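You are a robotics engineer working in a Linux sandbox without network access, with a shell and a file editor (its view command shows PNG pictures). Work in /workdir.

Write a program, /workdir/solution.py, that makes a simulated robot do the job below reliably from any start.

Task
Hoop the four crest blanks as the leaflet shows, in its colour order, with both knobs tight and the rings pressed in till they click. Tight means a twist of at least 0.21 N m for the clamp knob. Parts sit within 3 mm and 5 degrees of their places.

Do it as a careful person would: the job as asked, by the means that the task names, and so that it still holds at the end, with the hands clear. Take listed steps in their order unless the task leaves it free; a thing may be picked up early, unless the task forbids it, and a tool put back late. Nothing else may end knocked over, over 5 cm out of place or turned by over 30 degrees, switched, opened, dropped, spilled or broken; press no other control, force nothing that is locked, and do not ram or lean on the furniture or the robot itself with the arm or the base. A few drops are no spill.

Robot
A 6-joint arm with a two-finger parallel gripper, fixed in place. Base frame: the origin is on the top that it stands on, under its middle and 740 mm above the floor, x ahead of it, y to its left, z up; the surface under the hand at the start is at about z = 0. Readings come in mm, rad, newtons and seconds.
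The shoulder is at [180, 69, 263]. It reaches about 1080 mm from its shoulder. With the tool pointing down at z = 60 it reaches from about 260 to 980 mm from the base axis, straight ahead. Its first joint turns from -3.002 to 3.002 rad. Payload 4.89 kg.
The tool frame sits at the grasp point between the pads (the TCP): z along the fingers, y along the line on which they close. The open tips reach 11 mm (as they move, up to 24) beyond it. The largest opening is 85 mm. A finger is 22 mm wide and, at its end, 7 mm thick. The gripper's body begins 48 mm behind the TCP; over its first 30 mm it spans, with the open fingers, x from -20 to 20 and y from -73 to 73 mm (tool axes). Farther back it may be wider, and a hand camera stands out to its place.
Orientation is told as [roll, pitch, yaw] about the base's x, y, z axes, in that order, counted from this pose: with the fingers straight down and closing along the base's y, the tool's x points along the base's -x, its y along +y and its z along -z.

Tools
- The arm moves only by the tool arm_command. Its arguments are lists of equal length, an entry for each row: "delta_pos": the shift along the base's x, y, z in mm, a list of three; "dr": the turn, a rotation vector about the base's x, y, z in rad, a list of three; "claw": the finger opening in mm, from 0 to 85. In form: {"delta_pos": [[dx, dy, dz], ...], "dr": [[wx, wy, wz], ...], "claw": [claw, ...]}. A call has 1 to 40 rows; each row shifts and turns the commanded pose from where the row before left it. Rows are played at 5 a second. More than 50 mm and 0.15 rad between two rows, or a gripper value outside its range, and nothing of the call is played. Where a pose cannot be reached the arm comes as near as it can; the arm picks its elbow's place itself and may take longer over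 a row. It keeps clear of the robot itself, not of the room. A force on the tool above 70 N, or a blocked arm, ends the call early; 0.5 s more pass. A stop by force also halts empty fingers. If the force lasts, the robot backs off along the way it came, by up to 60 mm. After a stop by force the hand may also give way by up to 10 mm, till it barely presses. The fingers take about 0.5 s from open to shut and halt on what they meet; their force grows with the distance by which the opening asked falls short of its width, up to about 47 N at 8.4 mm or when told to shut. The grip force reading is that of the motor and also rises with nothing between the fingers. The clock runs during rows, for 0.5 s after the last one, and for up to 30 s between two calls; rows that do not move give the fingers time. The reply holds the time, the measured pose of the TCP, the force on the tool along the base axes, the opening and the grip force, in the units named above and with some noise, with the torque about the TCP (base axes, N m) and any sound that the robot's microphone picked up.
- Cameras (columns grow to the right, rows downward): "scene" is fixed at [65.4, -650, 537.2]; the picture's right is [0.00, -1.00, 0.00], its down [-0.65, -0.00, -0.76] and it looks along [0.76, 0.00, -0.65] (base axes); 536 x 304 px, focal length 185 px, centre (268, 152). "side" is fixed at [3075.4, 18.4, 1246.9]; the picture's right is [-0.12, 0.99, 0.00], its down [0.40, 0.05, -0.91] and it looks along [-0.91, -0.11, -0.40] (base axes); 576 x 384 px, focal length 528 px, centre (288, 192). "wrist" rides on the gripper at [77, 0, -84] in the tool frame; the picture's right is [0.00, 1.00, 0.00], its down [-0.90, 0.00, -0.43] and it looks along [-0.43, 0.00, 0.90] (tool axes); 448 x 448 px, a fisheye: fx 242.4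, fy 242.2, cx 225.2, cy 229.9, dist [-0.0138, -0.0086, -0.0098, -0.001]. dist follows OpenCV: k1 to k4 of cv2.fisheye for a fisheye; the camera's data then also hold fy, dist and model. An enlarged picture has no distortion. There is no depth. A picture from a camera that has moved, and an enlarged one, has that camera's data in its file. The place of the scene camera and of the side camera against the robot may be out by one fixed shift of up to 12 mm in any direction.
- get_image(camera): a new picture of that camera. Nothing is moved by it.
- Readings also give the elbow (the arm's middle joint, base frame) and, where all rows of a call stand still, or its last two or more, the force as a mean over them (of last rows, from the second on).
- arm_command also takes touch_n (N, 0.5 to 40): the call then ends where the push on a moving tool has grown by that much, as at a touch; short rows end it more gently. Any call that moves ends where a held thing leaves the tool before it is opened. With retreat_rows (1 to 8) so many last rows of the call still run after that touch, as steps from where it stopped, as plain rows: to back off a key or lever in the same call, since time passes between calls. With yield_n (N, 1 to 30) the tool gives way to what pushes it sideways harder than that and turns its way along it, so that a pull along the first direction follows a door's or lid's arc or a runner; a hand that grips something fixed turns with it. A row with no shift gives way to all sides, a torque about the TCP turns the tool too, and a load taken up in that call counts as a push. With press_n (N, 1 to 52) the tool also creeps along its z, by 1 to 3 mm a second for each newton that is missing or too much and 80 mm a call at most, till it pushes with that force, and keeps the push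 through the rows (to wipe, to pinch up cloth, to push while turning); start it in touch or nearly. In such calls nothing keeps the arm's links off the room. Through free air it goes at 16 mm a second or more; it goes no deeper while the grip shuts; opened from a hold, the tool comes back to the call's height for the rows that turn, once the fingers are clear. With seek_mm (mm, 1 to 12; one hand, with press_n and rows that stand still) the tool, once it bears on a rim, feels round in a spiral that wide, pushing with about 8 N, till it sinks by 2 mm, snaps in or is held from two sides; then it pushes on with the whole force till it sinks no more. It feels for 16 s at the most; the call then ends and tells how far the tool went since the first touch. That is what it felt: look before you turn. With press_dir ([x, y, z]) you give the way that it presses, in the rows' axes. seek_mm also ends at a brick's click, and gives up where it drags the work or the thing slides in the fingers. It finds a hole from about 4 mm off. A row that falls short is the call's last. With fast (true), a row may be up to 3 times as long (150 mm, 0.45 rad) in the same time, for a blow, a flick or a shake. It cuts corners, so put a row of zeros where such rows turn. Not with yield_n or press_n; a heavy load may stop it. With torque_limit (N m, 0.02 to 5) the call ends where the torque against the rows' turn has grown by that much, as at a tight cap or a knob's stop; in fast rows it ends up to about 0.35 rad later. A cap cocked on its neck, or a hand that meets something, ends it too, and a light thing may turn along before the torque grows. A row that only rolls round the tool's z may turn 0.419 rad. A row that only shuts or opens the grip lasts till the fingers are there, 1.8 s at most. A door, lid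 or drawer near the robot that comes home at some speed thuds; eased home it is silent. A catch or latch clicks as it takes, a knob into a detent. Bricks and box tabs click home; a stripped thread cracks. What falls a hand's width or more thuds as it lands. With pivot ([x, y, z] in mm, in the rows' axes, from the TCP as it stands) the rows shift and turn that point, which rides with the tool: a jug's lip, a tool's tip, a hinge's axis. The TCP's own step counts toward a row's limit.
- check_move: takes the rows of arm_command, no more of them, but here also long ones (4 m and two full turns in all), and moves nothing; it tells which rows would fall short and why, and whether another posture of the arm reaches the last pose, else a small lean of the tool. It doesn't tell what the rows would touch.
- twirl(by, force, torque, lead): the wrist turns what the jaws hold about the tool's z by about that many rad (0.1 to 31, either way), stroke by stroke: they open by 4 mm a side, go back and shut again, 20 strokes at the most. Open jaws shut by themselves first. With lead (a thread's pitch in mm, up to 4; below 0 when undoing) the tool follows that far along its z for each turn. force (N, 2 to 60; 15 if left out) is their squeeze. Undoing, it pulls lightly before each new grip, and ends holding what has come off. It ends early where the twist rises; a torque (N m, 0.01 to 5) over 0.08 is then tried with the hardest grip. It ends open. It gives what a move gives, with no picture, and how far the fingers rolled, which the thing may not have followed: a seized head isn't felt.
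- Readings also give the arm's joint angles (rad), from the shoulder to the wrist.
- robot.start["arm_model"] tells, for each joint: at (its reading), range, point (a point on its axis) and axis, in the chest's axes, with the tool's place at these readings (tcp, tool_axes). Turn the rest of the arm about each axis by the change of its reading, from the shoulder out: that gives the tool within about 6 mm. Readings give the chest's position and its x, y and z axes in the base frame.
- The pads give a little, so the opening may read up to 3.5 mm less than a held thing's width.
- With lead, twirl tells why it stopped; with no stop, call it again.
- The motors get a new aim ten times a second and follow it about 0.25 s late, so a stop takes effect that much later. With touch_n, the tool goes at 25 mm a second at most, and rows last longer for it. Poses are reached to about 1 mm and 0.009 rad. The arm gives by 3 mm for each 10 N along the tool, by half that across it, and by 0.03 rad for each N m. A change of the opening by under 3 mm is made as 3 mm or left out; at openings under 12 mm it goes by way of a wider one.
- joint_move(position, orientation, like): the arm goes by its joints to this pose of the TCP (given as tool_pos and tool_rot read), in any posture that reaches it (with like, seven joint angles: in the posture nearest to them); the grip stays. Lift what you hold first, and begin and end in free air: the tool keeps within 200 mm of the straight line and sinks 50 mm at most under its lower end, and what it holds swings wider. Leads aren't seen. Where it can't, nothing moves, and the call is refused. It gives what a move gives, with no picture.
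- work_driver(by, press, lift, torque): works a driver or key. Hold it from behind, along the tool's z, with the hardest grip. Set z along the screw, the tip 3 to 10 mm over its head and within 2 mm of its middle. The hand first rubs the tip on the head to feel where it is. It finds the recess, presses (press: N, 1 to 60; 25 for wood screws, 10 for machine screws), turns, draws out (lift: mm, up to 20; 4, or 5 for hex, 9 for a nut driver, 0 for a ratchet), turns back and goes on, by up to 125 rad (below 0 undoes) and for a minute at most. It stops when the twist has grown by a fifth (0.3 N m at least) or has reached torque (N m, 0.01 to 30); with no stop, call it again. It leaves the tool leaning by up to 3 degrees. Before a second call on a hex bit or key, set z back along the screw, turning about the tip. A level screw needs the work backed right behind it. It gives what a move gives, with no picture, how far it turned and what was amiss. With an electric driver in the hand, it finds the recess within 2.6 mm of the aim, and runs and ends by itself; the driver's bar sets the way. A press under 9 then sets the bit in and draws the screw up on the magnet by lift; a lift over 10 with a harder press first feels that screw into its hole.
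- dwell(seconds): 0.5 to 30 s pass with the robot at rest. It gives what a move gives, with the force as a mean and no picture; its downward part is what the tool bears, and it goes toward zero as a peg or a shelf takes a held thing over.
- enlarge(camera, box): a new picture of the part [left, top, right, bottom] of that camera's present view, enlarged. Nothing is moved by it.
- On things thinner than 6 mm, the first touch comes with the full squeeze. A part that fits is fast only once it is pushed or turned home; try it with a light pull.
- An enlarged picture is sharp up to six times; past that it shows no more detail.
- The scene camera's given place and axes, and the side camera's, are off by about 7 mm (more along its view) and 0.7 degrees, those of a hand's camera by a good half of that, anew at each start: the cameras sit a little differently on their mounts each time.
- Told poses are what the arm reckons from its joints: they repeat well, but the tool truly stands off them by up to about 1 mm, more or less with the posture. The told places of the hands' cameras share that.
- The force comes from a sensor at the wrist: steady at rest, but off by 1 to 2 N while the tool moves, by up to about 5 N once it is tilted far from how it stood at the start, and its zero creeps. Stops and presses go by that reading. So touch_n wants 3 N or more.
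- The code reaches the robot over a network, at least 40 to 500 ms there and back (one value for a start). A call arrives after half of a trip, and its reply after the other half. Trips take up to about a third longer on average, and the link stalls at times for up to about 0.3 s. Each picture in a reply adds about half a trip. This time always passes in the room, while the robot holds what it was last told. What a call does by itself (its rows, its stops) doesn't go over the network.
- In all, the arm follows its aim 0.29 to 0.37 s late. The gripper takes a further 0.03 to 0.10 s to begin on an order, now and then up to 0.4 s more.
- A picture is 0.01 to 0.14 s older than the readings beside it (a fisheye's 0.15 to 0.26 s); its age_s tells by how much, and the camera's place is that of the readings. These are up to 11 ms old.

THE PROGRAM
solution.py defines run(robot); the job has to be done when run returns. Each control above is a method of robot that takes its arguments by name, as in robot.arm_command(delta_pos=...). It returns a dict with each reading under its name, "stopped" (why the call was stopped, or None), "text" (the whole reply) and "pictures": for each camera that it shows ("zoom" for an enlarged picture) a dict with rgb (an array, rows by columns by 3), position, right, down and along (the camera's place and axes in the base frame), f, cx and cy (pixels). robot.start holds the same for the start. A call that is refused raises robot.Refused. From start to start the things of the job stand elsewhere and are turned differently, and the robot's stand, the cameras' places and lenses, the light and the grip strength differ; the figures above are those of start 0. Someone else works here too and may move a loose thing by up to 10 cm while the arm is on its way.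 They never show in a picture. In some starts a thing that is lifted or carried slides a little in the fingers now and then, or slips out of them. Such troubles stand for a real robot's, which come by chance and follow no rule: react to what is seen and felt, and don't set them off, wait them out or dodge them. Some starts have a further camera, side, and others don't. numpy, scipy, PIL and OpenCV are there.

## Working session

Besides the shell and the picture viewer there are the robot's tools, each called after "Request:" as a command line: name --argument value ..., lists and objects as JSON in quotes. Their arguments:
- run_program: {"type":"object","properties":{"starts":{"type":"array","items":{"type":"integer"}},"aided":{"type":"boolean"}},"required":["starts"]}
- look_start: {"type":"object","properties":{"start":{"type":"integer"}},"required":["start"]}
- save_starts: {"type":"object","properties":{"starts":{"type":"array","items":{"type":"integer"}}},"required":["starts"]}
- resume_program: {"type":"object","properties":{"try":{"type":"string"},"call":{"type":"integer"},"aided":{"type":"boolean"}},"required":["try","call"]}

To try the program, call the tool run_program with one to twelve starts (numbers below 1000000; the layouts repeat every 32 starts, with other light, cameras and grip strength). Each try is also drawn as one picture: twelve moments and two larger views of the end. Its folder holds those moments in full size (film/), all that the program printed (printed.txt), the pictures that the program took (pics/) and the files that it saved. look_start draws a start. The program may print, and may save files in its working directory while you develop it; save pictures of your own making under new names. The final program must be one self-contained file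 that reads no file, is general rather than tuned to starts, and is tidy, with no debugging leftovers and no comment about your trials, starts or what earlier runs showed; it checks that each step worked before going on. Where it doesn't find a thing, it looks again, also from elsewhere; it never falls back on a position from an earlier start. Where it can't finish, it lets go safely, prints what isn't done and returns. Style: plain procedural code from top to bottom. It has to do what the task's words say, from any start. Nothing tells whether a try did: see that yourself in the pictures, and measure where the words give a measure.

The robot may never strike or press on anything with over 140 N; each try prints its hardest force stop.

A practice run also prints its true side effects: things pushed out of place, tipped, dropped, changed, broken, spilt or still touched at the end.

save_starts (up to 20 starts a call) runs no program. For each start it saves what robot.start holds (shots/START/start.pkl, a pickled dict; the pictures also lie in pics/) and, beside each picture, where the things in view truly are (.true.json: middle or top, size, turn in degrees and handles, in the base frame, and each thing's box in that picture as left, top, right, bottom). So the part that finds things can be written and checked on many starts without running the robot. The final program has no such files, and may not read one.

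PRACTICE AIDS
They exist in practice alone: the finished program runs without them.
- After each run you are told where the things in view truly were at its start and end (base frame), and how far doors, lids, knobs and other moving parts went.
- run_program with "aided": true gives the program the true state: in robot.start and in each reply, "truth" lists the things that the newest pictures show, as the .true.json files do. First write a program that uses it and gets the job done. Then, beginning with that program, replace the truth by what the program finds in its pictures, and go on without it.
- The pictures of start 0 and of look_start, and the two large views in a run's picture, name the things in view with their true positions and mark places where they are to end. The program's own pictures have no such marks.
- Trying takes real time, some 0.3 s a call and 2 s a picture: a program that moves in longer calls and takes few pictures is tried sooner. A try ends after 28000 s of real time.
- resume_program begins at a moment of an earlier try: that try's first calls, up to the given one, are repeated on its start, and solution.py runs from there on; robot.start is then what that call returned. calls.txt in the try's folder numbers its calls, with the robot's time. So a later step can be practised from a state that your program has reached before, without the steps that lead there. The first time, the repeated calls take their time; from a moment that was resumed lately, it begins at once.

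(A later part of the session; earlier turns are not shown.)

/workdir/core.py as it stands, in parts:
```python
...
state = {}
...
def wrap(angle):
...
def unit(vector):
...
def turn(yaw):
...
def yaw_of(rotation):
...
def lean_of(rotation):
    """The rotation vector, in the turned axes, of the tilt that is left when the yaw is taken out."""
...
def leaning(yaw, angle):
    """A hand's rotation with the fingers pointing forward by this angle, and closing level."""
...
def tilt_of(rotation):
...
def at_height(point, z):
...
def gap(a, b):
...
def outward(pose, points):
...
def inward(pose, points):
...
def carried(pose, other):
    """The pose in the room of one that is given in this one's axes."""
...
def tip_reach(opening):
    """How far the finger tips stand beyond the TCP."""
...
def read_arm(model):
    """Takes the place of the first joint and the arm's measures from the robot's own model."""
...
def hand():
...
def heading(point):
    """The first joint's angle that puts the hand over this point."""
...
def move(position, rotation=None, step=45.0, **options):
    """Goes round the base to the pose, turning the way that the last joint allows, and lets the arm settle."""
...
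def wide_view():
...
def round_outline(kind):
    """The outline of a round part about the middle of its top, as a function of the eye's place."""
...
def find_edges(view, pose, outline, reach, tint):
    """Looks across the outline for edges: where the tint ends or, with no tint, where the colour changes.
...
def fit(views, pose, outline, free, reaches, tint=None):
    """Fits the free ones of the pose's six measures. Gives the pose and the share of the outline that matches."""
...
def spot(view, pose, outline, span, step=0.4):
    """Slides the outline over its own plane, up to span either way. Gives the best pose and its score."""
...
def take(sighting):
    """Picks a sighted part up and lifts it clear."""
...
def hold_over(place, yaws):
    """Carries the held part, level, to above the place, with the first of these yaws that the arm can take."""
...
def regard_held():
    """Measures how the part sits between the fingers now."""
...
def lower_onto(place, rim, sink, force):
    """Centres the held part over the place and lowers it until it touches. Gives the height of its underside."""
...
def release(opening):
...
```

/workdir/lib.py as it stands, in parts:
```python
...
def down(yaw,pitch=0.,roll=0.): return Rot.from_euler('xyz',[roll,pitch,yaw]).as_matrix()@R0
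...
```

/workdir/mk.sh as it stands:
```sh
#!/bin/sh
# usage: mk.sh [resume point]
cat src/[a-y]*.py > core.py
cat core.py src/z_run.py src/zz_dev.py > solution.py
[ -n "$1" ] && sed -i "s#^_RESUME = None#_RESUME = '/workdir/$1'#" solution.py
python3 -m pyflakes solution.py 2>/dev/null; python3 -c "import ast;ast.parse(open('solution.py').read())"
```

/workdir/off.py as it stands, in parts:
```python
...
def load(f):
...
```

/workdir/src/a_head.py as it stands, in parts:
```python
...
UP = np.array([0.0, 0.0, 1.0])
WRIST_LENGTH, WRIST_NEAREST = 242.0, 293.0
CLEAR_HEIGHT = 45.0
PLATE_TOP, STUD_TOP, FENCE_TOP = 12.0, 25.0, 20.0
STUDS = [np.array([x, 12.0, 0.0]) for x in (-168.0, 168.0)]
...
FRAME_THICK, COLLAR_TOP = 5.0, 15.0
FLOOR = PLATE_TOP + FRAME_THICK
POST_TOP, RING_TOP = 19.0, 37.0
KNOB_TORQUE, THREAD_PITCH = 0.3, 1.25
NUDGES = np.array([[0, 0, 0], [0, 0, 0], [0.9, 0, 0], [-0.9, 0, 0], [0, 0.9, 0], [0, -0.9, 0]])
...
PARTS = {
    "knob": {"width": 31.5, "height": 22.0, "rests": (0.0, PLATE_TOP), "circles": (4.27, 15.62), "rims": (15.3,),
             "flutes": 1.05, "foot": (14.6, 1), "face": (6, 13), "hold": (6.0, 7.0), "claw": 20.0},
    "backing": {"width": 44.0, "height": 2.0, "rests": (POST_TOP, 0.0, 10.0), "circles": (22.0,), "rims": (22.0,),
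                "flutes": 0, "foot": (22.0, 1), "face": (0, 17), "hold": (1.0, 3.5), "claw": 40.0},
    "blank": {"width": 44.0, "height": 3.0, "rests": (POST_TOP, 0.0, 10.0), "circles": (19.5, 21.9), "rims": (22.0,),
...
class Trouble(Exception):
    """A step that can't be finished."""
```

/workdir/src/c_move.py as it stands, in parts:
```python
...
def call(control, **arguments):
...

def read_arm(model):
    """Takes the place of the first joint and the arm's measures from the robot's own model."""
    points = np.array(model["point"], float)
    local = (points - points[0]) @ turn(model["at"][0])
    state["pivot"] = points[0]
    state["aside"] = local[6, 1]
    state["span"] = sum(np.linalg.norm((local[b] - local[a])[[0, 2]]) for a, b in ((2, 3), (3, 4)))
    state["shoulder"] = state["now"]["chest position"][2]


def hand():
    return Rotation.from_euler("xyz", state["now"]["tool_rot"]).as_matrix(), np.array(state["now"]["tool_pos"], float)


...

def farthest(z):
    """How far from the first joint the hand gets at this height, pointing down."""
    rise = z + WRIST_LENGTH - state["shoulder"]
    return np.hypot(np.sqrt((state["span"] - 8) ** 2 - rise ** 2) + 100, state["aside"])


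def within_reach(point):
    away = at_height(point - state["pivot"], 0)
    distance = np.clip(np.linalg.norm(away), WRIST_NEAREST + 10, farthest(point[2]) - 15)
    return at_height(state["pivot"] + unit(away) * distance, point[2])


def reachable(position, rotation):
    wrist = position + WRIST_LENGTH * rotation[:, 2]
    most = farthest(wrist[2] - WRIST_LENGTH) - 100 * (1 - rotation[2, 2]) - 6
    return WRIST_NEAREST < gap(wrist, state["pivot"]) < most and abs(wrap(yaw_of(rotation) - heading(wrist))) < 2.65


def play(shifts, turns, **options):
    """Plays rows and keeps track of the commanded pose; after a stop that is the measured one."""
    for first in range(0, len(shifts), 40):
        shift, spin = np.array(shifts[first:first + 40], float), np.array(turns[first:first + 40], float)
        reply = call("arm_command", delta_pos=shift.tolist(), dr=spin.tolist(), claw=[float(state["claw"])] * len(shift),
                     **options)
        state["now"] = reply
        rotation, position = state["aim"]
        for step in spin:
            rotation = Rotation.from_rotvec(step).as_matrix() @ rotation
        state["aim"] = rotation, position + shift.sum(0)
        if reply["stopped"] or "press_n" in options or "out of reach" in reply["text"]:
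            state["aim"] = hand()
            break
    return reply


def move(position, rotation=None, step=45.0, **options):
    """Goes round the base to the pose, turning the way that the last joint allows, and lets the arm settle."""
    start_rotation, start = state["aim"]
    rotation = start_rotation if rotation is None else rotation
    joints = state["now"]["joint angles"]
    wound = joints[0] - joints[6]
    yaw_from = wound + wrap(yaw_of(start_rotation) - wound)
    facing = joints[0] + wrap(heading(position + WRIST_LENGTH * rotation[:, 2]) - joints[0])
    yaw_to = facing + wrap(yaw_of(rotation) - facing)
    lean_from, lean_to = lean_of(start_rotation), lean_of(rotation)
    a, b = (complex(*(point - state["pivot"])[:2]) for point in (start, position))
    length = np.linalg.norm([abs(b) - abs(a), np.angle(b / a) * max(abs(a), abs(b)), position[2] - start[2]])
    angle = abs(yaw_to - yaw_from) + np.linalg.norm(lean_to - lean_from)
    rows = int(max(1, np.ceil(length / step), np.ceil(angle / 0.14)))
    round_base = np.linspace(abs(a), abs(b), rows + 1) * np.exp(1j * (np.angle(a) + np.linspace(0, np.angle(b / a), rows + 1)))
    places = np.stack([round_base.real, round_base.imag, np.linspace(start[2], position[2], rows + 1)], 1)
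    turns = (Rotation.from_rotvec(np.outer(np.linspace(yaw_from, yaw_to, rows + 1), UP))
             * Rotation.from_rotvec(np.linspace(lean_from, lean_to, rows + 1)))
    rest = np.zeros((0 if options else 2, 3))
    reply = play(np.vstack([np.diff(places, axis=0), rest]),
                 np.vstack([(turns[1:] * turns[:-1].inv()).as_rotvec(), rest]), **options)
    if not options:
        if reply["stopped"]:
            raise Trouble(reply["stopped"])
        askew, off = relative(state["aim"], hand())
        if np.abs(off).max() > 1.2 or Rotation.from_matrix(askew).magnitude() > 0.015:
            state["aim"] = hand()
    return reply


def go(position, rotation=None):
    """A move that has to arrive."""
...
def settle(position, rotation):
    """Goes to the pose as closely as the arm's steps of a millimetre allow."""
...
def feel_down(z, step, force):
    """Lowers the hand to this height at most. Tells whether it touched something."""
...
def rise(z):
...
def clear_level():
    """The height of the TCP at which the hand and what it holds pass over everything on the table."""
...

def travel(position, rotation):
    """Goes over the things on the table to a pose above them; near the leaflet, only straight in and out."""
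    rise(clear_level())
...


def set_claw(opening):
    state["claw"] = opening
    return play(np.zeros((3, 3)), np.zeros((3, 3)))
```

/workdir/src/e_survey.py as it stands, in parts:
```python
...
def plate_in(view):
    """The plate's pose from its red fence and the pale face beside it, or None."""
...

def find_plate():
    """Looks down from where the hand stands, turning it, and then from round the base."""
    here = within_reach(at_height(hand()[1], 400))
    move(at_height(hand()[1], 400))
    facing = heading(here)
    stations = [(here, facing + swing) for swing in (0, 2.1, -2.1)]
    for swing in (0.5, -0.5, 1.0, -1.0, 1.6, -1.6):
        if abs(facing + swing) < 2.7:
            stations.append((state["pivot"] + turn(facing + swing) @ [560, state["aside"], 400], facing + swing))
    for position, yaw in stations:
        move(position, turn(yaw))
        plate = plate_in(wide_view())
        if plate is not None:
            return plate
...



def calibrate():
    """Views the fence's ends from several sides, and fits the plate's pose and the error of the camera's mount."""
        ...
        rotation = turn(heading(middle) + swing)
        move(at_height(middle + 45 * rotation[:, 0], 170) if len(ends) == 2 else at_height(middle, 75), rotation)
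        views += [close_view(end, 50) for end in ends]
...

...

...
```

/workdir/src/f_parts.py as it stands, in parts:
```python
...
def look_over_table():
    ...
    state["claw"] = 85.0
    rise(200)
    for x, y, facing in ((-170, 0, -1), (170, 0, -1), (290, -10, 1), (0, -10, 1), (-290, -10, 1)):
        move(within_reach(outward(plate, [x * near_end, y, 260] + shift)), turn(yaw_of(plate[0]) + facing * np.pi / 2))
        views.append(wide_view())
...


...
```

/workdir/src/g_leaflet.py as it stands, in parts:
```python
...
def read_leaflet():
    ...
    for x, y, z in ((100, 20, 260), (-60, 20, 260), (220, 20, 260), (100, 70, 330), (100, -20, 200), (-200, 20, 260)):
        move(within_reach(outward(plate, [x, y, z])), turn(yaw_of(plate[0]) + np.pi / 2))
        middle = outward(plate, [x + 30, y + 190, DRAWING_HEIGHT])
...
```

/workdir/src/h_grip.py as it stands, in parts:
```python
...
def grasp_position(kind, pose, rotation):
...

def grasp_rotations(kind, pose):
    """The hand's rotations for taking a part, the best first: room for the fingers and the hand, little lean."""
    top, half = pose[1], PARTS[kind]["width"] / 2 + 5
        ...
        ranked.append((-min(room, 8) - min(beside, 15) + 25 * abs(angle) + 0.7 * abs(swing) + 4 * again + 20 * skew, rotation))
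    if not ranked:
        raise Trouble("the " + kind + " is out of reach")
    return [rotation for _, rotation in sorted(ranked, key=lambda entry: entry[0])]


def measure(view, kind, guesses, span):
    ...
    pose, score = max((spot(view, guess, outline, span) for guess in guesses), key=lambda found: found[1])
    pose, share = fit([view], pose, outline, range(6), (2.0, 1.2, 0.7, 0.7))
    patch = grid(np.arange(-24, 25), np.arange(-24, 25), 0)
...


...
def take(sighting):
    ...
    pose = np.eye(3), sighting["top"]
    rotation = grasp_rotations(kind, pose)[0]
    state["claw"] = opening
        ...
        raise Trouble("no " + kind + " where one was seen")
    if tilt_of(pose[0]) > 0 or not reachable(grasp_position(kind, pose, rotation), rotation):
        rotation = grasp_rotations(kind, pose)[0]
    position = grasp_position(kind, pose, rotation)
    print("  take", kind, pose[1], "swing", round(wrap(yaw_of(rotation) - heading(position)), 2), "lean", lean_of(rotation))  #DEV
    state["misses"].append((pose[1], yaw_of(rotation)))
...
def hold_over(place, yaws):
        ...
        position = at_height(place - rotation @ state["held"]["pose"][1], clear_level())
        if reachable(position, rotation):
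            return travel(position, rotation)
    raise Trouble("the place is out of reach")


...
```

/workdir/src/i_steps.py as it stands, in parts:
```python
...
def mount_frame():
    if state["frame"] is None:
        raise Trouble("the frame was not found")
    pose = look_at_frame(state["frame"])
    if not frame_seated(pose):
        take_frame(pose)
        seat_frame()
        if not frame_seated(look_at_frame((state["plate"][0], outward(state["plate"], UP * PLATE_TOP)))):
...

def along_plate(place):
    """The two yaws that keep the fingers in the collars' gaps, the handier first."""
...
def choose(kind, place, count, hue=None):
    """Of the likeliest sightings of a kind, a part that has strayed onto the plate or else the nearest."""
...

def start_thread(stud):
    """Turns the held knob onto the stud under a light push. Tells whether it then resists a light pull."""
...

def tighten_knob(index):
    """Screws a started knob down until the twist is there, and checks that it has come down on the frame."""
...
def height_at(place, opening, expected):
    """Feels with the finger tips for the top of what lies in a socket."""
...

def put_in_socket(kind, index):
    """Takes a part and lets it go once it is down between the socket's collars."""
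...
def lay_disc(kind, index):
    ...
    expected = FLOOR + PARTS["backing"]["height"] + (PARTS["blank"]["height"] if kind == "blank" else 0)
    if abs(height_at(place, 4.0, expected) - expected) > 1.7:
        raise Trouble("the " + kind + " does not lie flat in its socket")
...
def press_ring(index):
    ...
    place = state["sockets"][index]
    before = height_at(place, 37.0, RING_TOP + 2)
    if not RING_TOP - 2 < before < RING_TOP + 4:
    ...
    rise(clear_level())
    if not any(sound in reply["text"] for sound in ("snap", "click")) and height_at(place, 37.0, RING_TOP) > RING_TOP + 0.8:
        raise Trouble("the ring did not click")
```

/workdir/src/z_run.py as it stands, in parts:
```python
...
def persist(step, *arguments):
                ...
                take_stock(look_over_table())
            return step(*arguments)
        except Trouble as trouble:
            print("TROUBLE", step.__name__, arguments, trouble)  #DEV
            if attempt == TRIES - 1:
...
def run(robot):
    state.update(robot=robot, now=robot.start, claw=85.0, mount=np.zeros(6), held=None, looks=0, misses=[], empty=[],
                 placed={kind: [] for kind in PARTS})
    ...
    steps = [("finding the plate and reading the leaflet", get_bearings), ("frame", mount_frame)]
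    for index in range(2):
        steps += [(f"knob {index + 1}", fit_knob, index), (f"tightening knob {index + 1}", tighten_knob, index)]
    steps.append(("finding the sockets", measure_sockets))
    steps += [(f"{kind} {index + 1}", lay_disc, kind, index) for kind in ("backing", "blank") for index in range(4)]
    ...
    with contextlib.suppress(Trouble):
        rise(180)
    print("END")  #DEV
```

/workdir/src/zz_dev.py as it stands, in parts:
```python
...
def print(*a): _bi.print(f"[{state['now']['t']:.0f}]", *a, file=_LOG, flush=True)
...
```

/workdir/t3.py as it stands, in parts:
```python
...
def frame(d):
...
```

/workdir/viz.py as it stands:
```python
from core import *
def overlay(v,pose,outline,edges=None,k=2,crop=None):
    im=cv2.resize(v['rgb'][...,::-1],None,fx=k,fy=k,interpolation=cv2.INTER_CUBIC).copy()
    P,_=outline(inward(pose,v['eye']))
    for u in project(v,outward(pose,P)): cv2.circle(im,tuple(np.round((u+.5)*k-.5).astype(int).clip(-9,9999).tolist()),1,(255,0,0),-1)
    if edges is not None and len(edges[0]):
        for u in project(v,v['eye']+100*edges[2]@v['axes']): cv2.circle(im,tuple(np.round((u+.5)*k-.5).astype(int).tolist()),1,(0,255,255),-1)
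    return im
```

```bash
cd /workdir; cat > src/z_dev1.py <<'E'


def run(robot):
    import re, json
    state.update(robot=robot, now=robot.start, claw=54.0, mount=np.zeros(6))
    state["aim"] = hand(); read_arm(robot.start["arm_model"])
    move(np.array([520., -200, 200]), turn(-0.6))
    R0, p0 = state["aim"]; out = []
    for far in (0, 1):
      for d, z in ((-55, 38), (-55, 75), (-10, 38), (50, 38), (-80, 38)) if not far else ((-30, 38), (-30, 75)):
        u = turn(np.radians(d))[:, 0]
        a = at_height(state["pivot"] + u * (800 if far else 430), z); b = at_height(state["pivot"] + u * (1100 if far else 170), z)
        for swing in (0, .8, -.8, 1.57, -1.57, 2.4, -2.4):
            for angle in (-.5, -.25, 0, .25, .5):
                R = leaning(heading(at_height(state["pivot"] + u * (950 if far else 260), z)) + swing, angle)
                if (R[:2, 2] @ u[:2]) * (1 - 2 * far) < -0.02: continue
                mid = turn(yaw_of(R0) + (np.radians(d) - 0.5 + swing - yaw_of(R0)) / 2)
                rv = lambda A, B: Rotation.from_matrix(A @ B.T).as_rotvec().tolist()
                t = robot.check_move(delta_pos=[[0, 0, 0], (a - p0).tolist(), (b - a).tolist()], dr=[rv(mid, R0), rv(R, mid), [0, 0, 0]], claw=[54] * 3)["text"]
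                out.append((far, d, z, swing, angle, R.tolist(), b.tolist(), u.tolist(), t))
    json.dump(out, open('reach.json', 'w'))
E
cat core.py src/z_dev1.py > solution.py
```

```text
(no output)
```

Request:
run_program --starts '[11]' --aided true

```text
start 11: the program ran to its end; ended at 26 s after 148 calls; force stops 0; side effects: none; picture: runs/017_start11/film.png
truly, at the start (base frame, mm): crest frame middle [510.0, -179.0, 20.0], turned 7.0 degrees; backing disc middle [183.0, -427.0, 20.0], turned -4.0 degrees; crest blank middle [811.0, -145.0, 21.0], turned 24.0 degrees; backing disc middle [188.0, -352.0, 20.0], turned -4.0 degrees; crest blank middle [871.0, -283.0, 21.0], turned 24.0 degrees; backing disc middle [193.0, -277.0, 20.0], turned -4.0 degrees; crest blank middle [781.0, -77.0, 21.0], turned 24.0 degrees; backing disc middle [198.0, -202.0, 20.0], turned -4.0 degrees; crest blank middle [841.0, -214.0, 21.0], turned 24.0 degrees; clamp knob middle [571.0, -340.0, 11.0], turned 99.0 degrees; clamp knob middle [807.0, -440.0, 11.0], turned -164.0 degrees; hoop ring middle [285.0, -352.0, 7.0], turned -176.0 degrees; hoop ring middle [404.0, -396.0, 7.0], turned -93.0 degrees; hoop ring middle [488.0, -369.0, 7.0], turned 43.0 degrees; hoop ring middle [687.0, -392.0, 7.0], turned -74.0 degrees; frame rest middle [510.0, -179.0, 6.0], turned 7.0 degrees
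truly, at the end (base frame, mm): crest frame middle [510.0, -179.0, 20.0], turned 7.0 degrees; backing disc middle [183.0, -427.0, 20.0], turned -4.0 degrees; crest blank middle [811.0, -145.0, 21.0], turned 24.0 degrees; backing disc middle [188.0, -352.0, 20.0], turned -4.0 degrees; crest blank middle [871.0, -283.0, 21.0], turned 24.0 degrees; backing disc middle [193.0, -277.0, 20.0], turned -4.0 degrees; crest blank middle [781.0, -77.0, 21.0], turned 24.0 degrees; backing disc middle [198.0, -202.0, 20.0], turned -4.0 degrees; crest blank middle [841.0, -214.0, 21.0], turned 24.0 degrees; clamp knob middle [571.0, -340.0, 11.0], turned 99.0 degrees; clamp knob middle [807.0, -440.0, 11.0], turned -164.0 degrees; hoop ring middle [285.0, -352.0, 7.0], turned -176.0 degrees; hoop ring middle [404.0, -396.0, 7.0], turned -93.0 degrees; hoop ring middle [488.0, -369.0, 7.0], turned 43.0 degrees; hoop ring middle [687.0, -392.0, 7.0], turned -74.0 degrees; frame rest middle [510.0, -179.0, 6.0], turned 7.0 degrees
```

```bash
cd /workdir; cat > t12.py <<'E'
import json,re,numpy as np
D=json.load(open('runs/017_start11/reach.json'))
print(D[0][-1]); print(D[3][-1]); print(D[-1][-1])
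last=None
for far,d,z,sw,an,R,b,u,t in D:
    if (far,d,z)!=last: print('\n',far,d,z,end=''); last=(far,d,z); ls=None
    if sw!=ls: print('\n  swing',sw,end=': '); ls=sw
    m=re.findall(r'row (\d): ([^;]*); short by (\d+)',t)
    R=np.array(R)
    if not m: print(an,'ok?',end=' | '); continue
    row,why,sh=m[-1]; sh=int(sh)
    p=np.array(b)+np.array(u)*sh*(1-2*far); W=p+242*R[:,2]
    print(an,f"row{m[0][0]} r{np.hypot(p[0]-60,p[1]):.0f} W{np.hypot(W[0]-60,W[1]):.0f}",why[-12:],end=' | ')
E
python3 t12.py
```

```text
would fall short: row 3 (row 3: the arm would meet the robot's body; short by 87.0 mm and 0.0 rad; no clear posture reaches the last pose from here)
would fall short: row 3 (row 3: the arm would meet the robot's body; short by 45.0 mm and 0.0 rad; no clear posture reaches the last pose from here)
would fall short: row 3 (row 3: joint 3 at its end (1 is at the shoulder); short by 174.0 mm and 0.0 rad; no clear posture reaches the last pose from here)

 0 -55 38
  swing 0: -0.5 row3 r257 W361 robot's body | -0.25 row3 r263 W316 robot's body | 0 row3 r282 W282 robot's body | 
  swing 0.8: -0.5 row3 r215 W329 robot's body | -0.25 row3 r221 W279 robot's body | 0 row3 r282 W282 robot's body | 
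  swing -0.8: -0.5 row3 r286 W332 robot's body | -0.25 row3 r280 W299 robot's body | 0 row3 r282 W282 robot's body | 
  swing 1.57: -0.5 row3 r201 W279 robot's body | -0.25 row3 r247 W283 robot's body | 0 row3 r282 W282 robot's body | 
  swing -1.57: 0 row3 r282 W282 robot's body | 0.25 row3 r246 W282 robot's body | 0.5 row3 r201 W279 robot's body | 
  swing 2.4: 0 row3 r282 W282 robot's body | 0.25 row3 r282 W304 robot's body | 0.5 row3 r284 W336 robot's body | 
  swing -2.4: 0 row3 r282 W282 robot's body | 0.25 row3 r224 W283 robot's body | 0.5 row3 r217 W332 robot's body | 
 0 -55 75
  swing 0: -0.5 row3 r255 W359 robot's body | -0.25 row3 r259 W312 robot's body | 0 row3 r273 W273 robot's body | 
  swing 0.8: -0.5 row3 r221 W334 robot's body | -0.25 row3 r220 W278 robot's body | 0 row3 r273 W273 robot's body | 
  swing -0.8: -0.5 row3 r272 W319 robot's body | -0.25 row3 r259 W279 robot's body | 0 row3 r273 W273 robot's body | 
  swing 1.57: -0.5 row3 r198 W276 robot's body | -0.25 row3 r239 W275 robot's body | 0 row3 r273 W273 robot's body | 
  swing -1.57: 0 row3 r273 W273 robot's body | 0.25 row3 r239 W275 robot's body | 0.5 row3 r198 W276 robot's body | 
  swing 2.4: 0 row3 r273 W273 robot's body | 0.25 row3 r262 W285 robot's body | 0.5 row3 r274 W326 robot's body | 
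  swing -2.4: 0 row3 r273 W273 robot's body | 0.25 row3 r224 W283 robot's body | 0.5 row3 r224 W338 robot's body | 
 0 -10 38
  swing 0: -0.5 ok? | -0.25 row3 r226 W279 robot's body | 0 row3 r282 W282 robot's body | 
  swing 0.8: -0.5 ok? | -0.25 row3 r220 W278 robot's body | 0 row3 r282 W282 robot's body | 
  swing -0.8: -0.5 row3 r224 W275 robot's body | -0.25 row3 r258 W278 robot's body | 0 row3 r282 W282 robot's body | 
  swing 1.57: -0.5 row3 r201 W279 robot's body | -0.25 row3 r247 W283 robot's body | 0 row3 r282 W282 robot's body | 
  swing -1.57: 0 row3 r282 W282 robot's body | 0.25 row3 r246 W282 robot's body | 0.5 row3 r201 W279 robot's body | 
  swing 2.4: 0 row3 r282 W282 robot's body | 0.25 row3 r255 W278 robot's body | 0.5 row3 r217 W274 robot's body | 
  swing -2.4: 0 row3 r282 W282 robot's body | 0.25 row3 r219 W278 robot's body | 0.5 ok? | 
 0 50 38
  swing 0: -0.5 ok? | -0.25 row3 r224 W277 robot's body | 0 row3 r282 W282 robot's body | 
  swing 0.8: -0.5 ok? | -0.25 row3 r220 W278 robot's body | 0 row3 r282 W282 robot's body | 
  swing -0.8: -0.5 row3 r223 W274 robot's body | -0.25 row3 r258 W278 robot's body | 0 row3 r282 W282 robot's body | 
  swing 1.57: -0.5 row3 r201 W279 robot's body | -0.25 row3 r246 W282 robot's body | 0 row3 r282 W282 robot's body | 
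  swing -1.57: 0 row3 r282 W282 robot's body | 0.25 row3 r246 W282 robot's body | 0.5 row3 r201 W279 robot's body | 
  swing 2.4: 0 row3 r282 W282 robot's body | 0.25 row3 r255 W278 robot's body | 0.5 row3 r217 W274 robot's body | 
  swing -2.4: 0 row3 r282 W282 robot's body | 0.25 row3 r219 W278 robot's body | 0.5 ok? | 
 0 -80 38
  swing 0: -0.5 row3 r284 W388 robot's body | -0.25 row3 r312 W365 robot's body | 0 row3 r282 W282 robot's body | 
  swing 0.8: -0.5 row3 r240 W353 robot's body | -0.25 row3 r249 W307 robot's body | 0 row3 r282 W282 robot's body | 
  swing -0.8: -0.5 row2 r188 W242 robot's body | -0.25 row3 r373 W391 robot's body | 0 row3 r286 W286 robot's body | 
  swing 1.57: -0.5 row3 r276 W350 robot's body | -0.25 row3 r281 W316 robot's body | 0 row3 r286 W286 robot's body | 
  swing -1.57: 0 row3 r286 W286 robot's body | 0.25 row3 r281 W316 robot's body | 0.5 row3 r276 W350 robot's body | 
  swing 2.4: 0 row3 r285 W285 robot's body | 0.25 row3 r369 W390 robot's body | 0.5 row2 r185 W245 robot's body | 
  swing -2.4: 0 row3 r282 W282 robot's body | 0.25 row3 r246 W305 robot's body | 0.5 row3 r238 W352 robot's body | 
 1 -30 38
  swing 0: 0 row3 r927 W927 he shoulder) | 0.25 row3 r983 W924 he shoulder) | 0.5 row3 r1027 W912 he shoulder) | 
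  swing 0.8: 0 row3 r927 W927 he shoulder) | 0.25 row3 r973 W926 he shoulder) | 0.5 row3 r1010 W921 he shoulder) | 
  swing -0.8: 0 row3 r927 W927 he shoulder) | 0.25 row3 r961 W927 he shoulder) | 0.5 row3 r984 W921 he shoulder) | 
  swing 1.57: 0 row3 r927 W927 he shoulder) | 0.25 row3 r935 W928 he shoulder) | 0.5 row3 r937 W928 he shoulder) | 
  swing -1.57: -0.5 row3 r936 W927 he shoulder) | -0.25 row3 r934 W927 he shoulder) | 0 row3 r927 W927 he shoulder) | 
  swing 2.4: -0.5 row3 r989 W920 he shoulder) | -0.25 row3 r963 W926 he shoulder) | 0 row3 r927 W927 he shoulder) | 
  swing -2.4: -0.5 row3 r1013 W920 he shoulder) | -0.25 row3 r974 W925 he shoulder) | 0 row3 r927 W927 he shoulder) | 
 1 -30 75
  swing 0: 0 row3 r926 W926 he shoulder) | 0.25 row3 r983 W924 he shoulder) | 0.5 row3 r1029 W914 he shoulder) | 
  swing 0.8: 0 row3 r926 W926 he shoulder) | 0.25 row3 r973 W926 he shoulder) | 0.5 row3 r1011 W922 he shoulder) | 
  swing -0.8: 0 row3 r926 W926 he shoulder) | 0.25 row3 r960 W926 he shoulder) | 0.5 row3 r986 W922 he shoulder) | 
  swing 1.57: 0 row3 r926 W926 he shoulder) | 0.25 row3 r933 W926 he shoulder) | 0.5 row3 r936 W927 he shoulder) | 
  swing -1.57: -0.5 row3 r936 W927 he shoulder) | -0.25 row3 r933 W926 he shoulder) | 0 row3 r926 W926 he shoulder) | 
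  swing 2.4: -0.5 row3 r990 W921 he shoulder) | -0.25 row3 r962 W925 he shoulder) | 0 row3 r926 W926 he shoulder) | 
  swing -2.4: -0.5 row3 r1014 W921 he shoulder) | -0.25 row3 r974 W925 he shoulder) | 0 row3 r926 W926 he shoulder) | 
```

```bash
cd /workdir; cat > t11.py <<'E'
import pickle,sys,time
from viz import *
np.set_printoptions(suppress=True,precision=3,linewidth=200)
d=pickle.load(open('runs/016_start11/dump.pkl','rb'))
state.update(d['state'])
ims=[]
for v in d['views']:
    if v['call'] in (159,185):
        pose=(np.eye(3),outward(v['hand'],[0,0,-17.3]))
        o=round_outline('backing')
        pose,sc=spot(v,pose,o,9); print(pose[1],sc)
        for reach in (2,1.2,.7,.7):
            e=find_edges(v,pose,o,reach,None)
            im=overlay(v,pose,o,e,k=2)
            if reach!=1.2: ims.append(im[140:620,200:700])
            pose,sh=fit([v],pose,o,range(6),(reach,)); print(reach,pose[1],lean_of(pose[0]),sh,len(e[0]),e[3])
cv2.imwrite('v/a.png',np.vstack([np.hstack(ims[:3]),np.hstack(ims[3:])]))
E
python3 t11.py
```

```text
[ 397.514 -274.4     49.4  ] 0.6663873195648193
2 [ 399.645 -274.337   46.308] [ 0.007 -0.009 -0.   ] 0.9868421052631579 76 76
1.2 [ 398.048 -274.362   48.413] [ 0.006 -0.012 -0.   ] 0.7848101265822784 79 79
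0.7 [ 397.943 -274.357   48.501] [ 0.006 -0.013  0.   ] 0.7926829268292683 77 82
0.7 [ 397.998 -274.334   48.433] [ 0.005 -0.014  0.   ] 0.8048780487804879 78 82
[ 397.499 -274.886   48.6  ] 0.696985125541687
2 [ 402.778 -274.711   41.57 ] [ 0.005 -0.01   0.   ] 0.972972972972973 74 74
1.2 [ 398.808 -274.824   44.936] [0.043 0.121 0.   ] 0.30864197530864196 29 81
0.7 [ 397.513 -274.549   47.197] [0.09  0.112 0.   ] 0.3614457831325301 38 83
0.7 [ 397.446 -274.424   47.651] [0.096 0.091 0.   ] 0.4166666666666667 43 84
```

View /workdir/v/a.png

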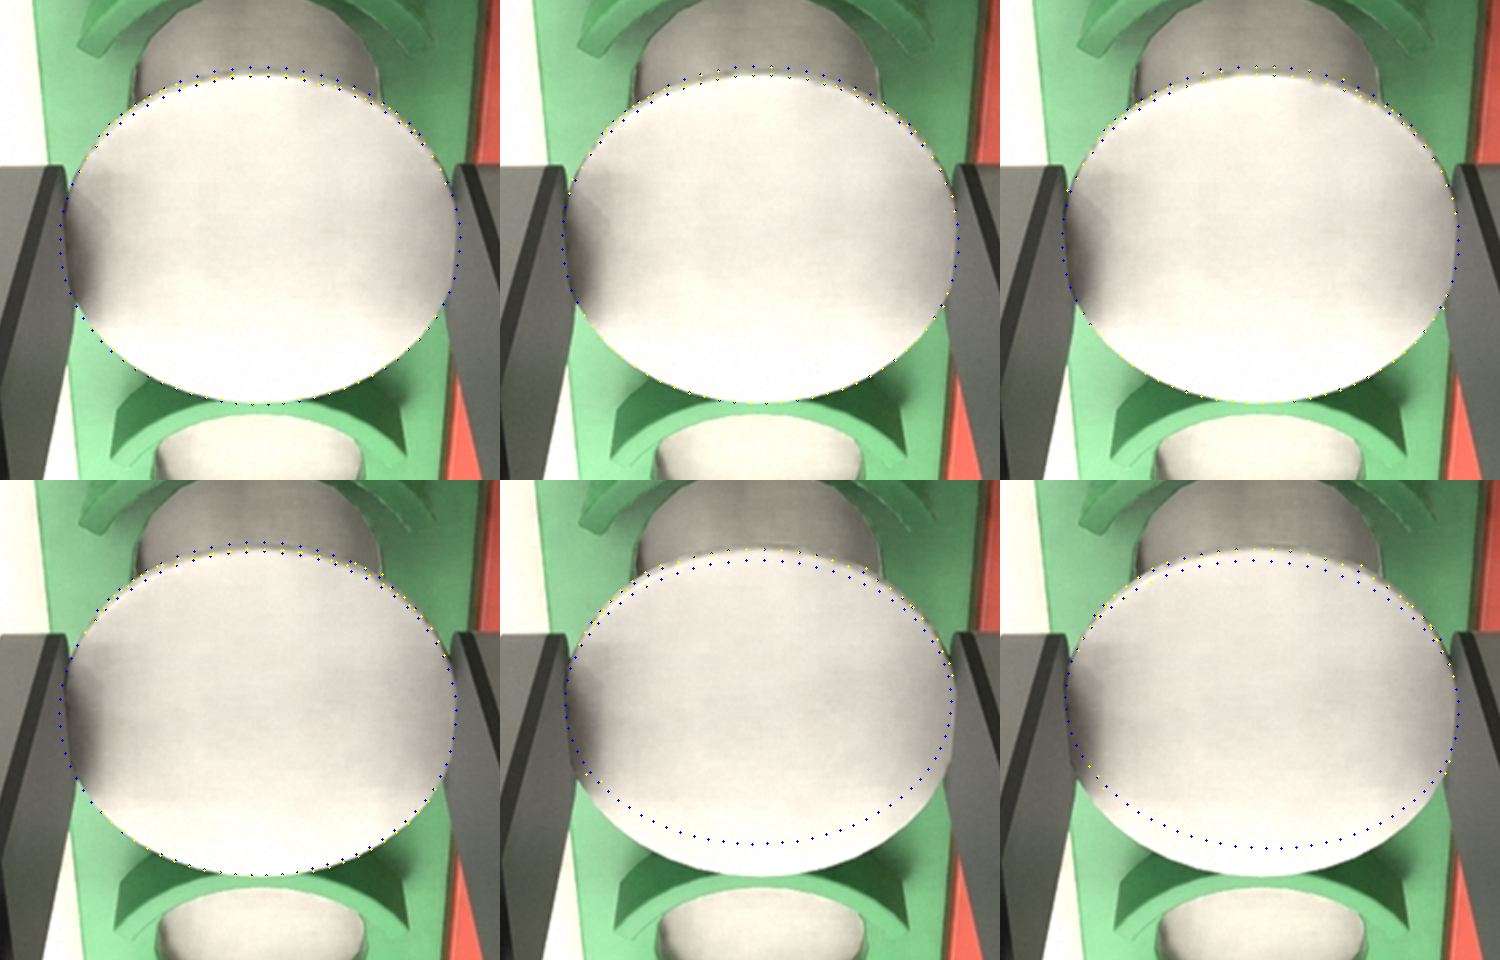

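```bash
cd /workdir; python3 - <<'E'
p='src/c_move.py'; s=open(p).read()
old=s[s.index('def read_arm(model):'):s.index('def hand():')]
new='''def read_arm(model):
    """Takes the place of the first joint and the arm's measures from the robot's own model."""
    points = np.array(model["point"], float)
    local = (points - points[0]) @ turn(model["at"][0])
    state["pivot"] = points[0]
    state["aside"] = local[6, 1]
    state["links"] = [np.linalg.norm((local[b] - local[a])[[0, 2]]) for a, b in ((2, 3), (3, 4))]
    state["shoulder"] = state["now"]["chest position"][2]


'''
s=s.replace(old,new)
old=s[s.index('def farthest(z):'):s.index('def play(')]
new='''def farthest(z):
    """How far from the first joint the hand gets at this height, pointing down."""
    above = z + WRIST_LENGTH - state["shoulder"]
    return np.hypot(np.sqrt((sum(state["links"]) - 8) ** 2 - above ** 2) + WRIST_LINK, state["aside"])


def nearest(z):
    """How near it may come at this height without the elbow going back toward the wall."""
    upper, fore = state["links"]
    under_elbow = min(fore, state["shoulder"] + upper - z - WRIST_LENGTH)
    return max(WRIST_NEAREST, np.hypot(np.sqrt(fore ** 2 - under_elbow ** 2) + WRIST_LINK - ELBOW_BACK, state["aside"]))


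def between(point, least, most):
    """The point, moved toward or away from the first joint until its distance lies between these."""
    away = at_height(point - state["pivot"], 0)
    return at_height(state["pivot"] + unit(away) * np.clip(np.linalg.norm(away), least, most), point[2])


def within_reach(point):
    return between(point, nearest(point[2]) + 10, farthest(point[2]) - 15)


def reachable(position, rotation):
    wrist = position + WRIST_LENGTH * rotation[:, 2]
    most = farthest(wrist[2] - WRIST_LENGTH) - WRIST_LINK * (1 - rotation[2, 2]) - 6
    return WRIST_NEAREST < gap(wrist, state["pivot"]) < most and abs(wrap(yaw_of(rotation) - heading(wrist))) < 2.65


'''
s=s.replace(old,new)
old=s[s.index('def move('):s.index('    if not options:\n        if reply["stopped"]')]
new='''def rows_through(poses, step, turn_step):
    """The shifts and turns that lead round the base through these poses, the way that the last joint allows."""
    joints = state["now"]["joint angles"]
    facing, wound = joints[0], joints[0] - joints[6]
    yaw_from = wound + wrap(yaw_of(state["aim"][0]) - wound)
    shifts, turns = [], []
    for (start_rotation, start), (rotation, position) in zip([state["aim"]] + poses, poses):
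        facing += wrap(heading(position + WRIST_LENGTH * rotation[:, 2]) - facing)
        yaw_to = facing + wrap(yaw_of(rotation) - facing)
        lean_from, lean_to = lean_of(start_rotation), lean_of(rotation)
        a, b = (complex(*(point - state["pivot"])[:2]) for point in (start, position))
        length = np.linalg.norm([abs(b) - abs(a), np.angle(b / a) * max(abs(a), abs(b)), position[2] - start[2]])
        angle = abs(yaw_to - yaw_from) + np.linalg.norm(lean_to - lean_from)
        parts = np.linspace(0, 1, int(max(1, np.ceil(length / step), np.ceil(angle / turn_step))) + 1)
        places = (abs(a) + parts * (abs(b) - abs(a))) * np.exp(1j * (np.angle(a) + parts * np.angle(b / a)))
        rotations = (Rotation.from_rotvec(np.outer(yaw_from + parts * (yaw_to - yaw_from), UP))
                     * Rotation.from_rotvec(lean_from + np.outer(parts, lean_to - lean_from)))
        shifts.append(np.diff(np.stack([places.real, places.imag, parts * (position[2] - start[2])], 1), axis=0))
        turns.append((rotations[1:] * rotations[:-1].inv()).as_rotvec())
        yaw_from = yaw_to
    return np.vstack(shifts), np.vstack(turns)


def move(position, rotation=None, step=45.0, **options):
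    """Moves to the pose. With no options, it lets the arm settle there and takes a stop for trouble."""
    rows = rows_through([(state["aim"][0] if rotation is None else rotation, position)], step, 0.14)
    reply = play(*(np.vstack([part, np.zeros((0 if options else 2, 3))]) for part in rows), **options)
'''
s=s.replace(old,new)
old=s[s.index('def travel('):s.index('def set_claw')]
new='''def open_space(point):
    """The nearest place that is well clear of the leaflet and of both ends of the arm's reach."""
    if state["plate"] is not None:
        point = outward(state["plate"], np.minimum(inward(state["plate"], point), [np.inf, 60, np.inf]))
    return between(point, 390, 870)


def route(position, rotation):
    """The poses that lead over the things on the table to this one; the hand turns only in open space."""
    start_rotation, start = state["aim"]
    start = at_height(start, max(start[2], clear_level()))
    poses = [(start_rotation, start)]
    if gap(start, position) > 30 or Rotation.from_matrix(rotation @ start_rotation.T).magnitude() > 0.2:
        poses += [(start_rotation, open_space(start)), (rotation, open_space(position))]
    return poses + [(rotation, position)]


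def travel(position, rotation):
    for way_rotation, way_point in route(position, rotation)[:-1]:
        if min(np.linalg.norm(way_point - point) for point in (state["aim"][1], position)) > 3:
            move(way_point, way_rotation)
    go(position, rotation)


def can_reach(position, rotation):
    """Asks the arm whether it can travel to above this pose and go down to it, with a little to spare."""
    position = position + 4 * unit(position - open_space(position) + 1e-6 * UP)
    shifts, turns = rows_through(route(at_height(position, clear_level()), rotation) + [(rotation, position)], 150, 0.45)
    return "fall short" not in call("check_move", delta_pos=shifts.tolist(), dr=turns.tolist(),
                                    claw=[state["claw"]] * len(shifts))["text"]


def stand_at(point, rotation):
    """Goes to the nearest place in reach to look from; it leaves the table by way of open space."""
    point = within_reach(point)
    if state["aim"][1][2] < 150:
        rise(clear_level())
        way_point = open_space(state["aim"][1])
        if gap(way_point, state["aim"][1]) > 3:
            move(way_point)
    move(point, rotation)


'''
s=s.replace(old,new)
open(p,'w').write(s)

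p='src/a_head.py'; s=open(p).read()
s=s.replace('WRIST_LENGTH, WRIST_NEAREST = 242.0, 293.0','WRIST_LENGTH, WRIST_LINK, WRIST_NEAREST, ELBOW_BACK = 242.0, 100.0, 290.0, 30.0')
open(p,'w').write(s)

p='src/h_grip.py'; s=open(p).read()
s=s.replace('fit([view], pose, outline, range(6), (2.0','fit([view], pose, outline, range(6 if PARTS[kind]["flutes"] else 5), (2.0')
s=s.replace('''def grasp_rotations(kind, pose):
    """The hand's rotations for taking a part, the best first: room for the fingers and the hand, little lean."""''','''def grasp_rotation(kind, pose):
    """The hand's best rotation for taking a part: room for the fingers and the hand, little lean."""''')
s=s.replace('''    if not ranked:
        raise Trouble("the " + kind + " is out of reach")
    return [rotation for _, rotation in sorted(ranked, key=lambda entry: entry[0])]
''','''    for _, rotation in sorted(ranked, key=lambda entry: entry[0])[:120]:
        if can_reach(grasp_position(kind, pose, rotation), rotation):
            return rotation
    raise Trouble("the " + kind + " is out of reach")
''')
s=s.replace('grasp_rotations(kind, pose)[0]','grasp_rotation(kind, pose)')
s=s.replace('''    rotation = grasp_rotation(kind, pose)
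    state["claw"] = opening
''','''    state["claw"] = opening
    rotation = grasp_rotation(kind, pose)
''')
s=s.replace('''    if tilt_of(pose[0]) > 0 or not reachable(grasp_position(kind, pose, rotation), rotation):
        rotation = grasp_rotation(kind, pose)
    position = grasp_position(kind, pose, rotation)
''','''    if tilt_of(pose[0]) > 0 or gap(pose[1], sighting["top"]) > 4:
        rotation = grasp_rotation(kind, pose)
        travel(at_height(grasp_position(kind, pose, rotation), clear_level()), rotation)
    position = grasp_position(kind, pose, rotation)
''')
s=s.replace('''        if reachable(position, rotation):
            return travel(position, rotation)
''','''        if reachable(position, rotation) and can_reach(position - 30 * UP, rotation):
            return travel(position, rotation)
''')
open(p,'w').write(s)

p='src/e_survey.py'; s=open(p).read()
s=s.replace('''    here = within_reach(at_height(hand()[1], 400))
    move(at_height(hand()[1], 400))
    facing''','''    here = within_reach(at_height(hand()[1], 400))
    facing''')
s=s.replace("        move(position, turn(yaw))\n","        stand_at(position, turn(yaw))\n")
s=s.replace("        move(at_height(middle + 45 * rotation[:, 0], 170) if len(ends) == 2 else at_height(middle, 75), rotation)",
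"        move(within_reach(at_height(middle + 45 * rotation[:, 0], 170) if len(ends) == 2 else at_height(middle, 75)), rotation)")
s=s.replace('not found")\n\n\n\ndef','not found")\n\n\ndef')
open(p,'w').write(s)
p='src/f_parts.py'; s=open(p).read()
s=s.replace('    rise(200)\n','').replace('move(within_reach(outward(plate, [x * near_end, y, 260] + shift)), turn','stand_at(outward(plate, [x * near_end, y, 260] + shift), turn')
open(p,'w').write(s)
p='src/g_leaflet.py'; s=open(p).read()
s=s.replace('move(within_reach(outward(plate, [x, y, z])), turn','stand_at(outward(plate, [x, y, z]), turn')
open(p,'w').write(s)
p='src/z_run.py'; s=open(p).read()
s=s.replace('        rise(180)\n','        stand_at(at_height(open_space(hand()[1]), 200), state["aim"][0])\n').replace('held=None, looks=0','plate=None, held=None, looks=0')
open(p,'w').write(s)

p='src/i_steps.py'; s=open(p).read()
old=s[s.index('def tighten_knob('):s.index('def put_in_socket')]
new='''def height_at(place, opening, highest, lowest):
    """Feels with the finger tips for the top of what is at this place, between two heights."""
    rotation = turn(along_plate(place)[0])
    state["claw"] = opening
    if gap(place, hand()[1]) > 20 or tilt_of(hand()[0]) > 0.05 or hand()[1][2] < highest + tip_reach(0) - 10:
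        travel(at_height(place, clear_level()), rotation)
    settle(at_height(place, highest + tip_reach(opening)), rotation)
    feel_down(lowest + tip_reach(opening), 1.0, 4)
    print("  height", hand()[1][2] - tip_reach(opening))  #DEV
    return hand()[1][2] - tip_reach(opening)


def knob_top(stud):
    top = height_at(stud, 18.0, STUD_TOP + PARTS["knob"]["height"] + 3, FLOOR + PARTS["knob"]["height"] - 4)
    rise(clear_level())
    if top < FLOOR + PARTS["knob"]["height"] - 3:
        raise Trouble("the knob is not on its stud")
    return top


def tighten_knob(index):
    """Screws a started knob down until the twist is there, and checks that it has come down on the frame."""
    stud = outward(state["plate"], STUDS[index])
    rotation = turn(heading(stud))
    position = grasp_position("knob", (np.eye(3), at_height(stud, knob_top(stud))), rotation)
    state["claw"] = 44.0
    settle(position + UP * 20, rotation)
    if feel_down(position[2], 2.5, 4):
        raise Trouble("a finger met the knob")
    for _ in range(5):
        state["now"] = call("twirl", by=25, force=20, torque=KNOB_TORQUE, lead=THREAD_PITCH)
        state["aim"] = hand()
        tight = "torque asked for" in (state["now"]["stopped"] or "")
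        if tight:
            break
    set_claw(44.0)
    move(at_height(stud, state["aim"][1][2]), turn(yaw_of(state["aim"][0])))
    rise(clear_level())
    if not tight or knob_top(stud) > FLOOR + PARTS["knob"]["height"] + 1.7:
        raise Trouble("the knob is not tight")


'''
s=s.replace(old,new)
s=s.replace('height_at(place, 4.0, expected)','height_at(place, 4.0, PLATE_TOP + COLLAR_TOP + 5, expected - 4)')
s=s.replace('height_at(place, 37.0, RING_TOP + 2)','height_at(place, 37.0, RING_TOP + 8, RING_TOP - 3)')
s=s.replace('height_at(place, 37.0, RING_TOP) >','height_at(place, 37.0, RING_TOP + 8, RING_TOP - 3) >')
open(p,'w').write(s)
E
grep -n "span\"\]" src/*.py; sed -n 1,48p src/f_parts.py
```

```text
# ---------------------------------------------------------------- finding the parts

def hue_of(rgb):
    """A colour's direction on the colour wheel, as long as the colour is strong."""
    return (rgb @ np.exp(2j * np.pi * np.arange(3) / 3)) / (rgb.mean(-1) + 20)


def chart(views, z, rims, step=1.25):
    """Lays the views over one level plane. Gives its points, how well the rims fit about each, and its colours."""
    points = outward(state["plate"], grid(np.arange(-620, 620, step), np.arange(-400, 400, step), z))
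    outline = joined([arc([0, 0, 0], radius, 64) for radius in rims])
    total, scores, paint = 1e-9, 0.0, 0.0
    for view in views:
        coarse = points[::4, ::4]
        steep = cv2.resize(unit(view["eye"] - coarse)[..., 2], points.shape[1::-1])
        seen = cv2.resize(np.float32(in_sight(view, coarse)), points.shape[1::-1])
        weight = (cv2.blur(seen, (int(2 * max(rims) / step),) * 2) * steep) ** 4 * seen
        rgb = colours(view, points)
        scores = scores + weight * match(edge_field(rgb, 0.8, 0.03) * seen, *outline, step)
        paint = paint + weight[..., None] * rgb
        total = total + weight
    return points, scores / (total + 0.01), paint / total[..., None] / state["white"]


def looks_like(kind, distances, paint):
    """The colour of a part's face, from the colours at these distances from its middle; None if it is no such part."""
    inner, outer = PARTS[kind]["face"]
    colour = np.median(paint[(distances >= inner) & (distances < outer)], 0)
    hue, bright = hue_of(colour), colour.mean()
    if kind == "blank":
        fits = abs(hue) > 0.22 and np.abs(np.angle(hue / state["order"])).min() < 0.35
    elif kind == "backing":
        fits = abs(hue) < 0.15 and np.percentile(paint[distances < outer].mean(-1), 10) > 170
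    elif kind == "ring":
        fits = abs(hue) < 0.15 and bright > 90
    else:
        fits = abs(hue) < 0.15 and paint[distances < 3].mean(-1).min() < 0.65 * bright
    return colour if fits else None


def leaflet_room(points):
    """How far these points are from the leaflet; below zero under its slope."""
    x, y, z = np.moveaxis(inward(state["leaflet"], points), -1, 0)
    return np.maximum(np.abs(x) - 212, z * np.sin(LEAFLET_LEAN) - y * np.cos(LEAFLET_LEAN))
```

```bash
cd /workdir; python3 - <<'E'
p='src/i_steps.py'; s=open(p).read()
old=s[s.index('def start_thread('):s.index('def put_in_socket')]
new='''def height_at(place, opening, highest, lowest):
    """Feels with the finger tips for the top of what is at this place, between two heights."""
    rotation = turn(along_plate(place)[0])
    rise(clear_level())
    state["claw"] = opening
    travel(at_height(place, clear_level()), rotation)
    settle(at_height(place, highest + tip_reach(opening)), rotation)
    feel_down(lowest + tip_reach(opening), 1.0, 4)
    print("  height", hand()[1][2] - tip_reach(opening))  #DEV
    return hand()[1][2] - tip_reach(opening)


def knob_top(stud):
    top = height_at(stud, 18.0, STUD_TOP + PARTS["knob"]["height"] + 3, KNOB_TOP - 4)
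    rise(clear_level())
    return top


def start_knob(stud):
    """Turns a knob onto the stud under a light push, until it resists a light pull."""
    take(choose("knob", stud, len(STUDS) - len(state["placed"]["knob"])))
    for nudge in NUDGES:
        hold_over(stud, heading(stud) + np.array([1.3, 2.4, 0.0]))
        regard_held()
        lower_onto(stud + state["plate"][0] @ nudge, STUD_TOP, 4, 4)
        pivot = carried(hand(), state["held"]["pose"])[1] - hand()[1]
        play(np.zeros((18, 3)), np.tile(-0.14 * UP, (18, 1)), press_n=6, press_dir=[0, 0, -1], pivot=pivot.tolist())
        if "force" in (move(hand()[1] + UP * 7, step=1.0, touch_n=9)["stopped"] or ""):
            return release(44.0)
    raise Trouble("the knob does not take the thread")


def fit_knob(index):
    """Screws a knob down until the twist is there, and checks that it has come down on the frame."""
    stud = outward(state["plate"], STUDS[index])
    if index == len(state["placed"]["knob"]):
        start_knob(stud)
        state["placed"]["knob"].append(stud)
    top = knob_top(stud)
    if top < KNOB_TOP - 3:
        state["placed"]["knob"].pop()
        raise Trouble("the knob is not on its stud")
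    rotation = turn(heading(stud))
    position = grasp_position("knob", (np.eye(3), at_height(stud, top)), rotation)
    state["claw"] = 44.0
    settle(position + UP * 20, rotation)
    if feel_down(position[2], 2.5, 4):
        raise Trouble("a finger met the knob")
    for _ in range(5):
        state["now"] = call("twirl", by=25, force=20, torque=KNOB_TORQUE, lead=THREAD_PITCH)
        state["aim"] = hand()
        tight = "torque asked for" in (state["now"]["stopped"] or "")
        if tight:
            break
    set_claw(44.0)
    move(at_height(stud, state["aim"][1][2]), turn(yaw_of(state["aim"][0])))
    if not tight or abs(knob_top(stud) - KNOB_TOP) > 1.7:
        raise Trouble("the knob is not tight")


'''
s=s.replace(old,new)
open(p,'w').write(s)
p='src/a_head.py'; s=open(p).read()
s=s.replace('POST_TOP, RING_TOP = 19.0, 37.0','POST_TOP, RING_TOP, KNOB_TOP = 19.0, 37.0, 39.0')
open(p,'w').write(s)
p='src/z_run.py'; s=open(p).read()
s=s.replace('''    for index in range(2):
        steps += [(f"knob {index + 1}", fit_knob, index), (f"tightening knob {index + 1}", tighten_knob, index)]
''','''    steps += [(f"knob {index + 1}", fit_knob, index) for index in range(2)]
''')
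s=s.replace('''            return step(*arguments)
''','''            step(*arguments)
            return rise(clear_level())
''')
open(p,'w').write(s)
p='src/e_survey.py'; s=open(p).read()
old=s[s.index('def find_plate():'):s.index('def calibrate')]
new='''def find_plate():
    """Looks down from above the place where the hand began, turning it, and then from a little aside."""
    for aside, z in ((0, 400), (0, 480), (0.25, 400), (-0.25, 400)):
        point = at_height(state["pivot"] + turn(aside) @ (state["home"] - state["pivot"]), z)
        for swing in (0, 2.1, -2.1):
            stand_at(point, turn(heading(within_reach(point)) + swing))
            plate = plate_in(wide_view())
            if plate is not None:
                return plate
    raise Trouble("the plate with the red fence was not found")


'''
s=s.replace(old,new)
open(p,'w').write(s)
p='src/z_run.py'; s=open(p).read()
s=s.replace('''    state["aim"] = hand()
''','''    state["aim"], state["home"] = hand(), hand()[1]
''')
open(p,'w').write(s)
E
./mk.sh; cat > t11.py <<'E'
import pickle,sys,time
from viz import *
np.set_printoptions(suppress=True,precision=3,linewidth=200)
d=pickle.load(open('runs/016_start11/dump.pkl','rb'))
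state.update(d['state']); plate=state['plate']
ims=[]
for v in d['views']:
    if v['call'] in (145,147,149,151):
        pose=(plate[0], outward(plate, UP * PLATE_TOP))
        pose,sh=fit([v],pose,frame_outline,(0,1),(2,1,.6),greenness)
        print(inward(plate,pose[1]),sh,v['hand'][1],yaw_of(v['hand'][0]))
        e=find_edges(v,pose,frame_outline,1.5,greenness)
        ims.append(overlay(v,pose,frame_outline,e,k=2)[100:750])
cv2.imwrite('v/a.png',np.vstack([np.hstack(ims[:2]),np.hstack(ims[2:])]))
E
python3 t11.py
```

```text
[ 0.496  0.14  12.   ] 0.7286821705426356 [ 397.7 -274.7   75.1] -0.0020015000012500008
[ 0.467  0.357 12.   ] 0.65625 [ 465.2 -274.5   74.4] -0.0020015000012500008
[ 1.008  1.027 12.   ] 0.6171875 [ 533.1 -275.1   74.8] -0.0020015000012500008
[ 0.248  0.694 12.   ] 0.7235772357723578 [ 601.3 -274.8   75.3] -0.0020015000012500008
```

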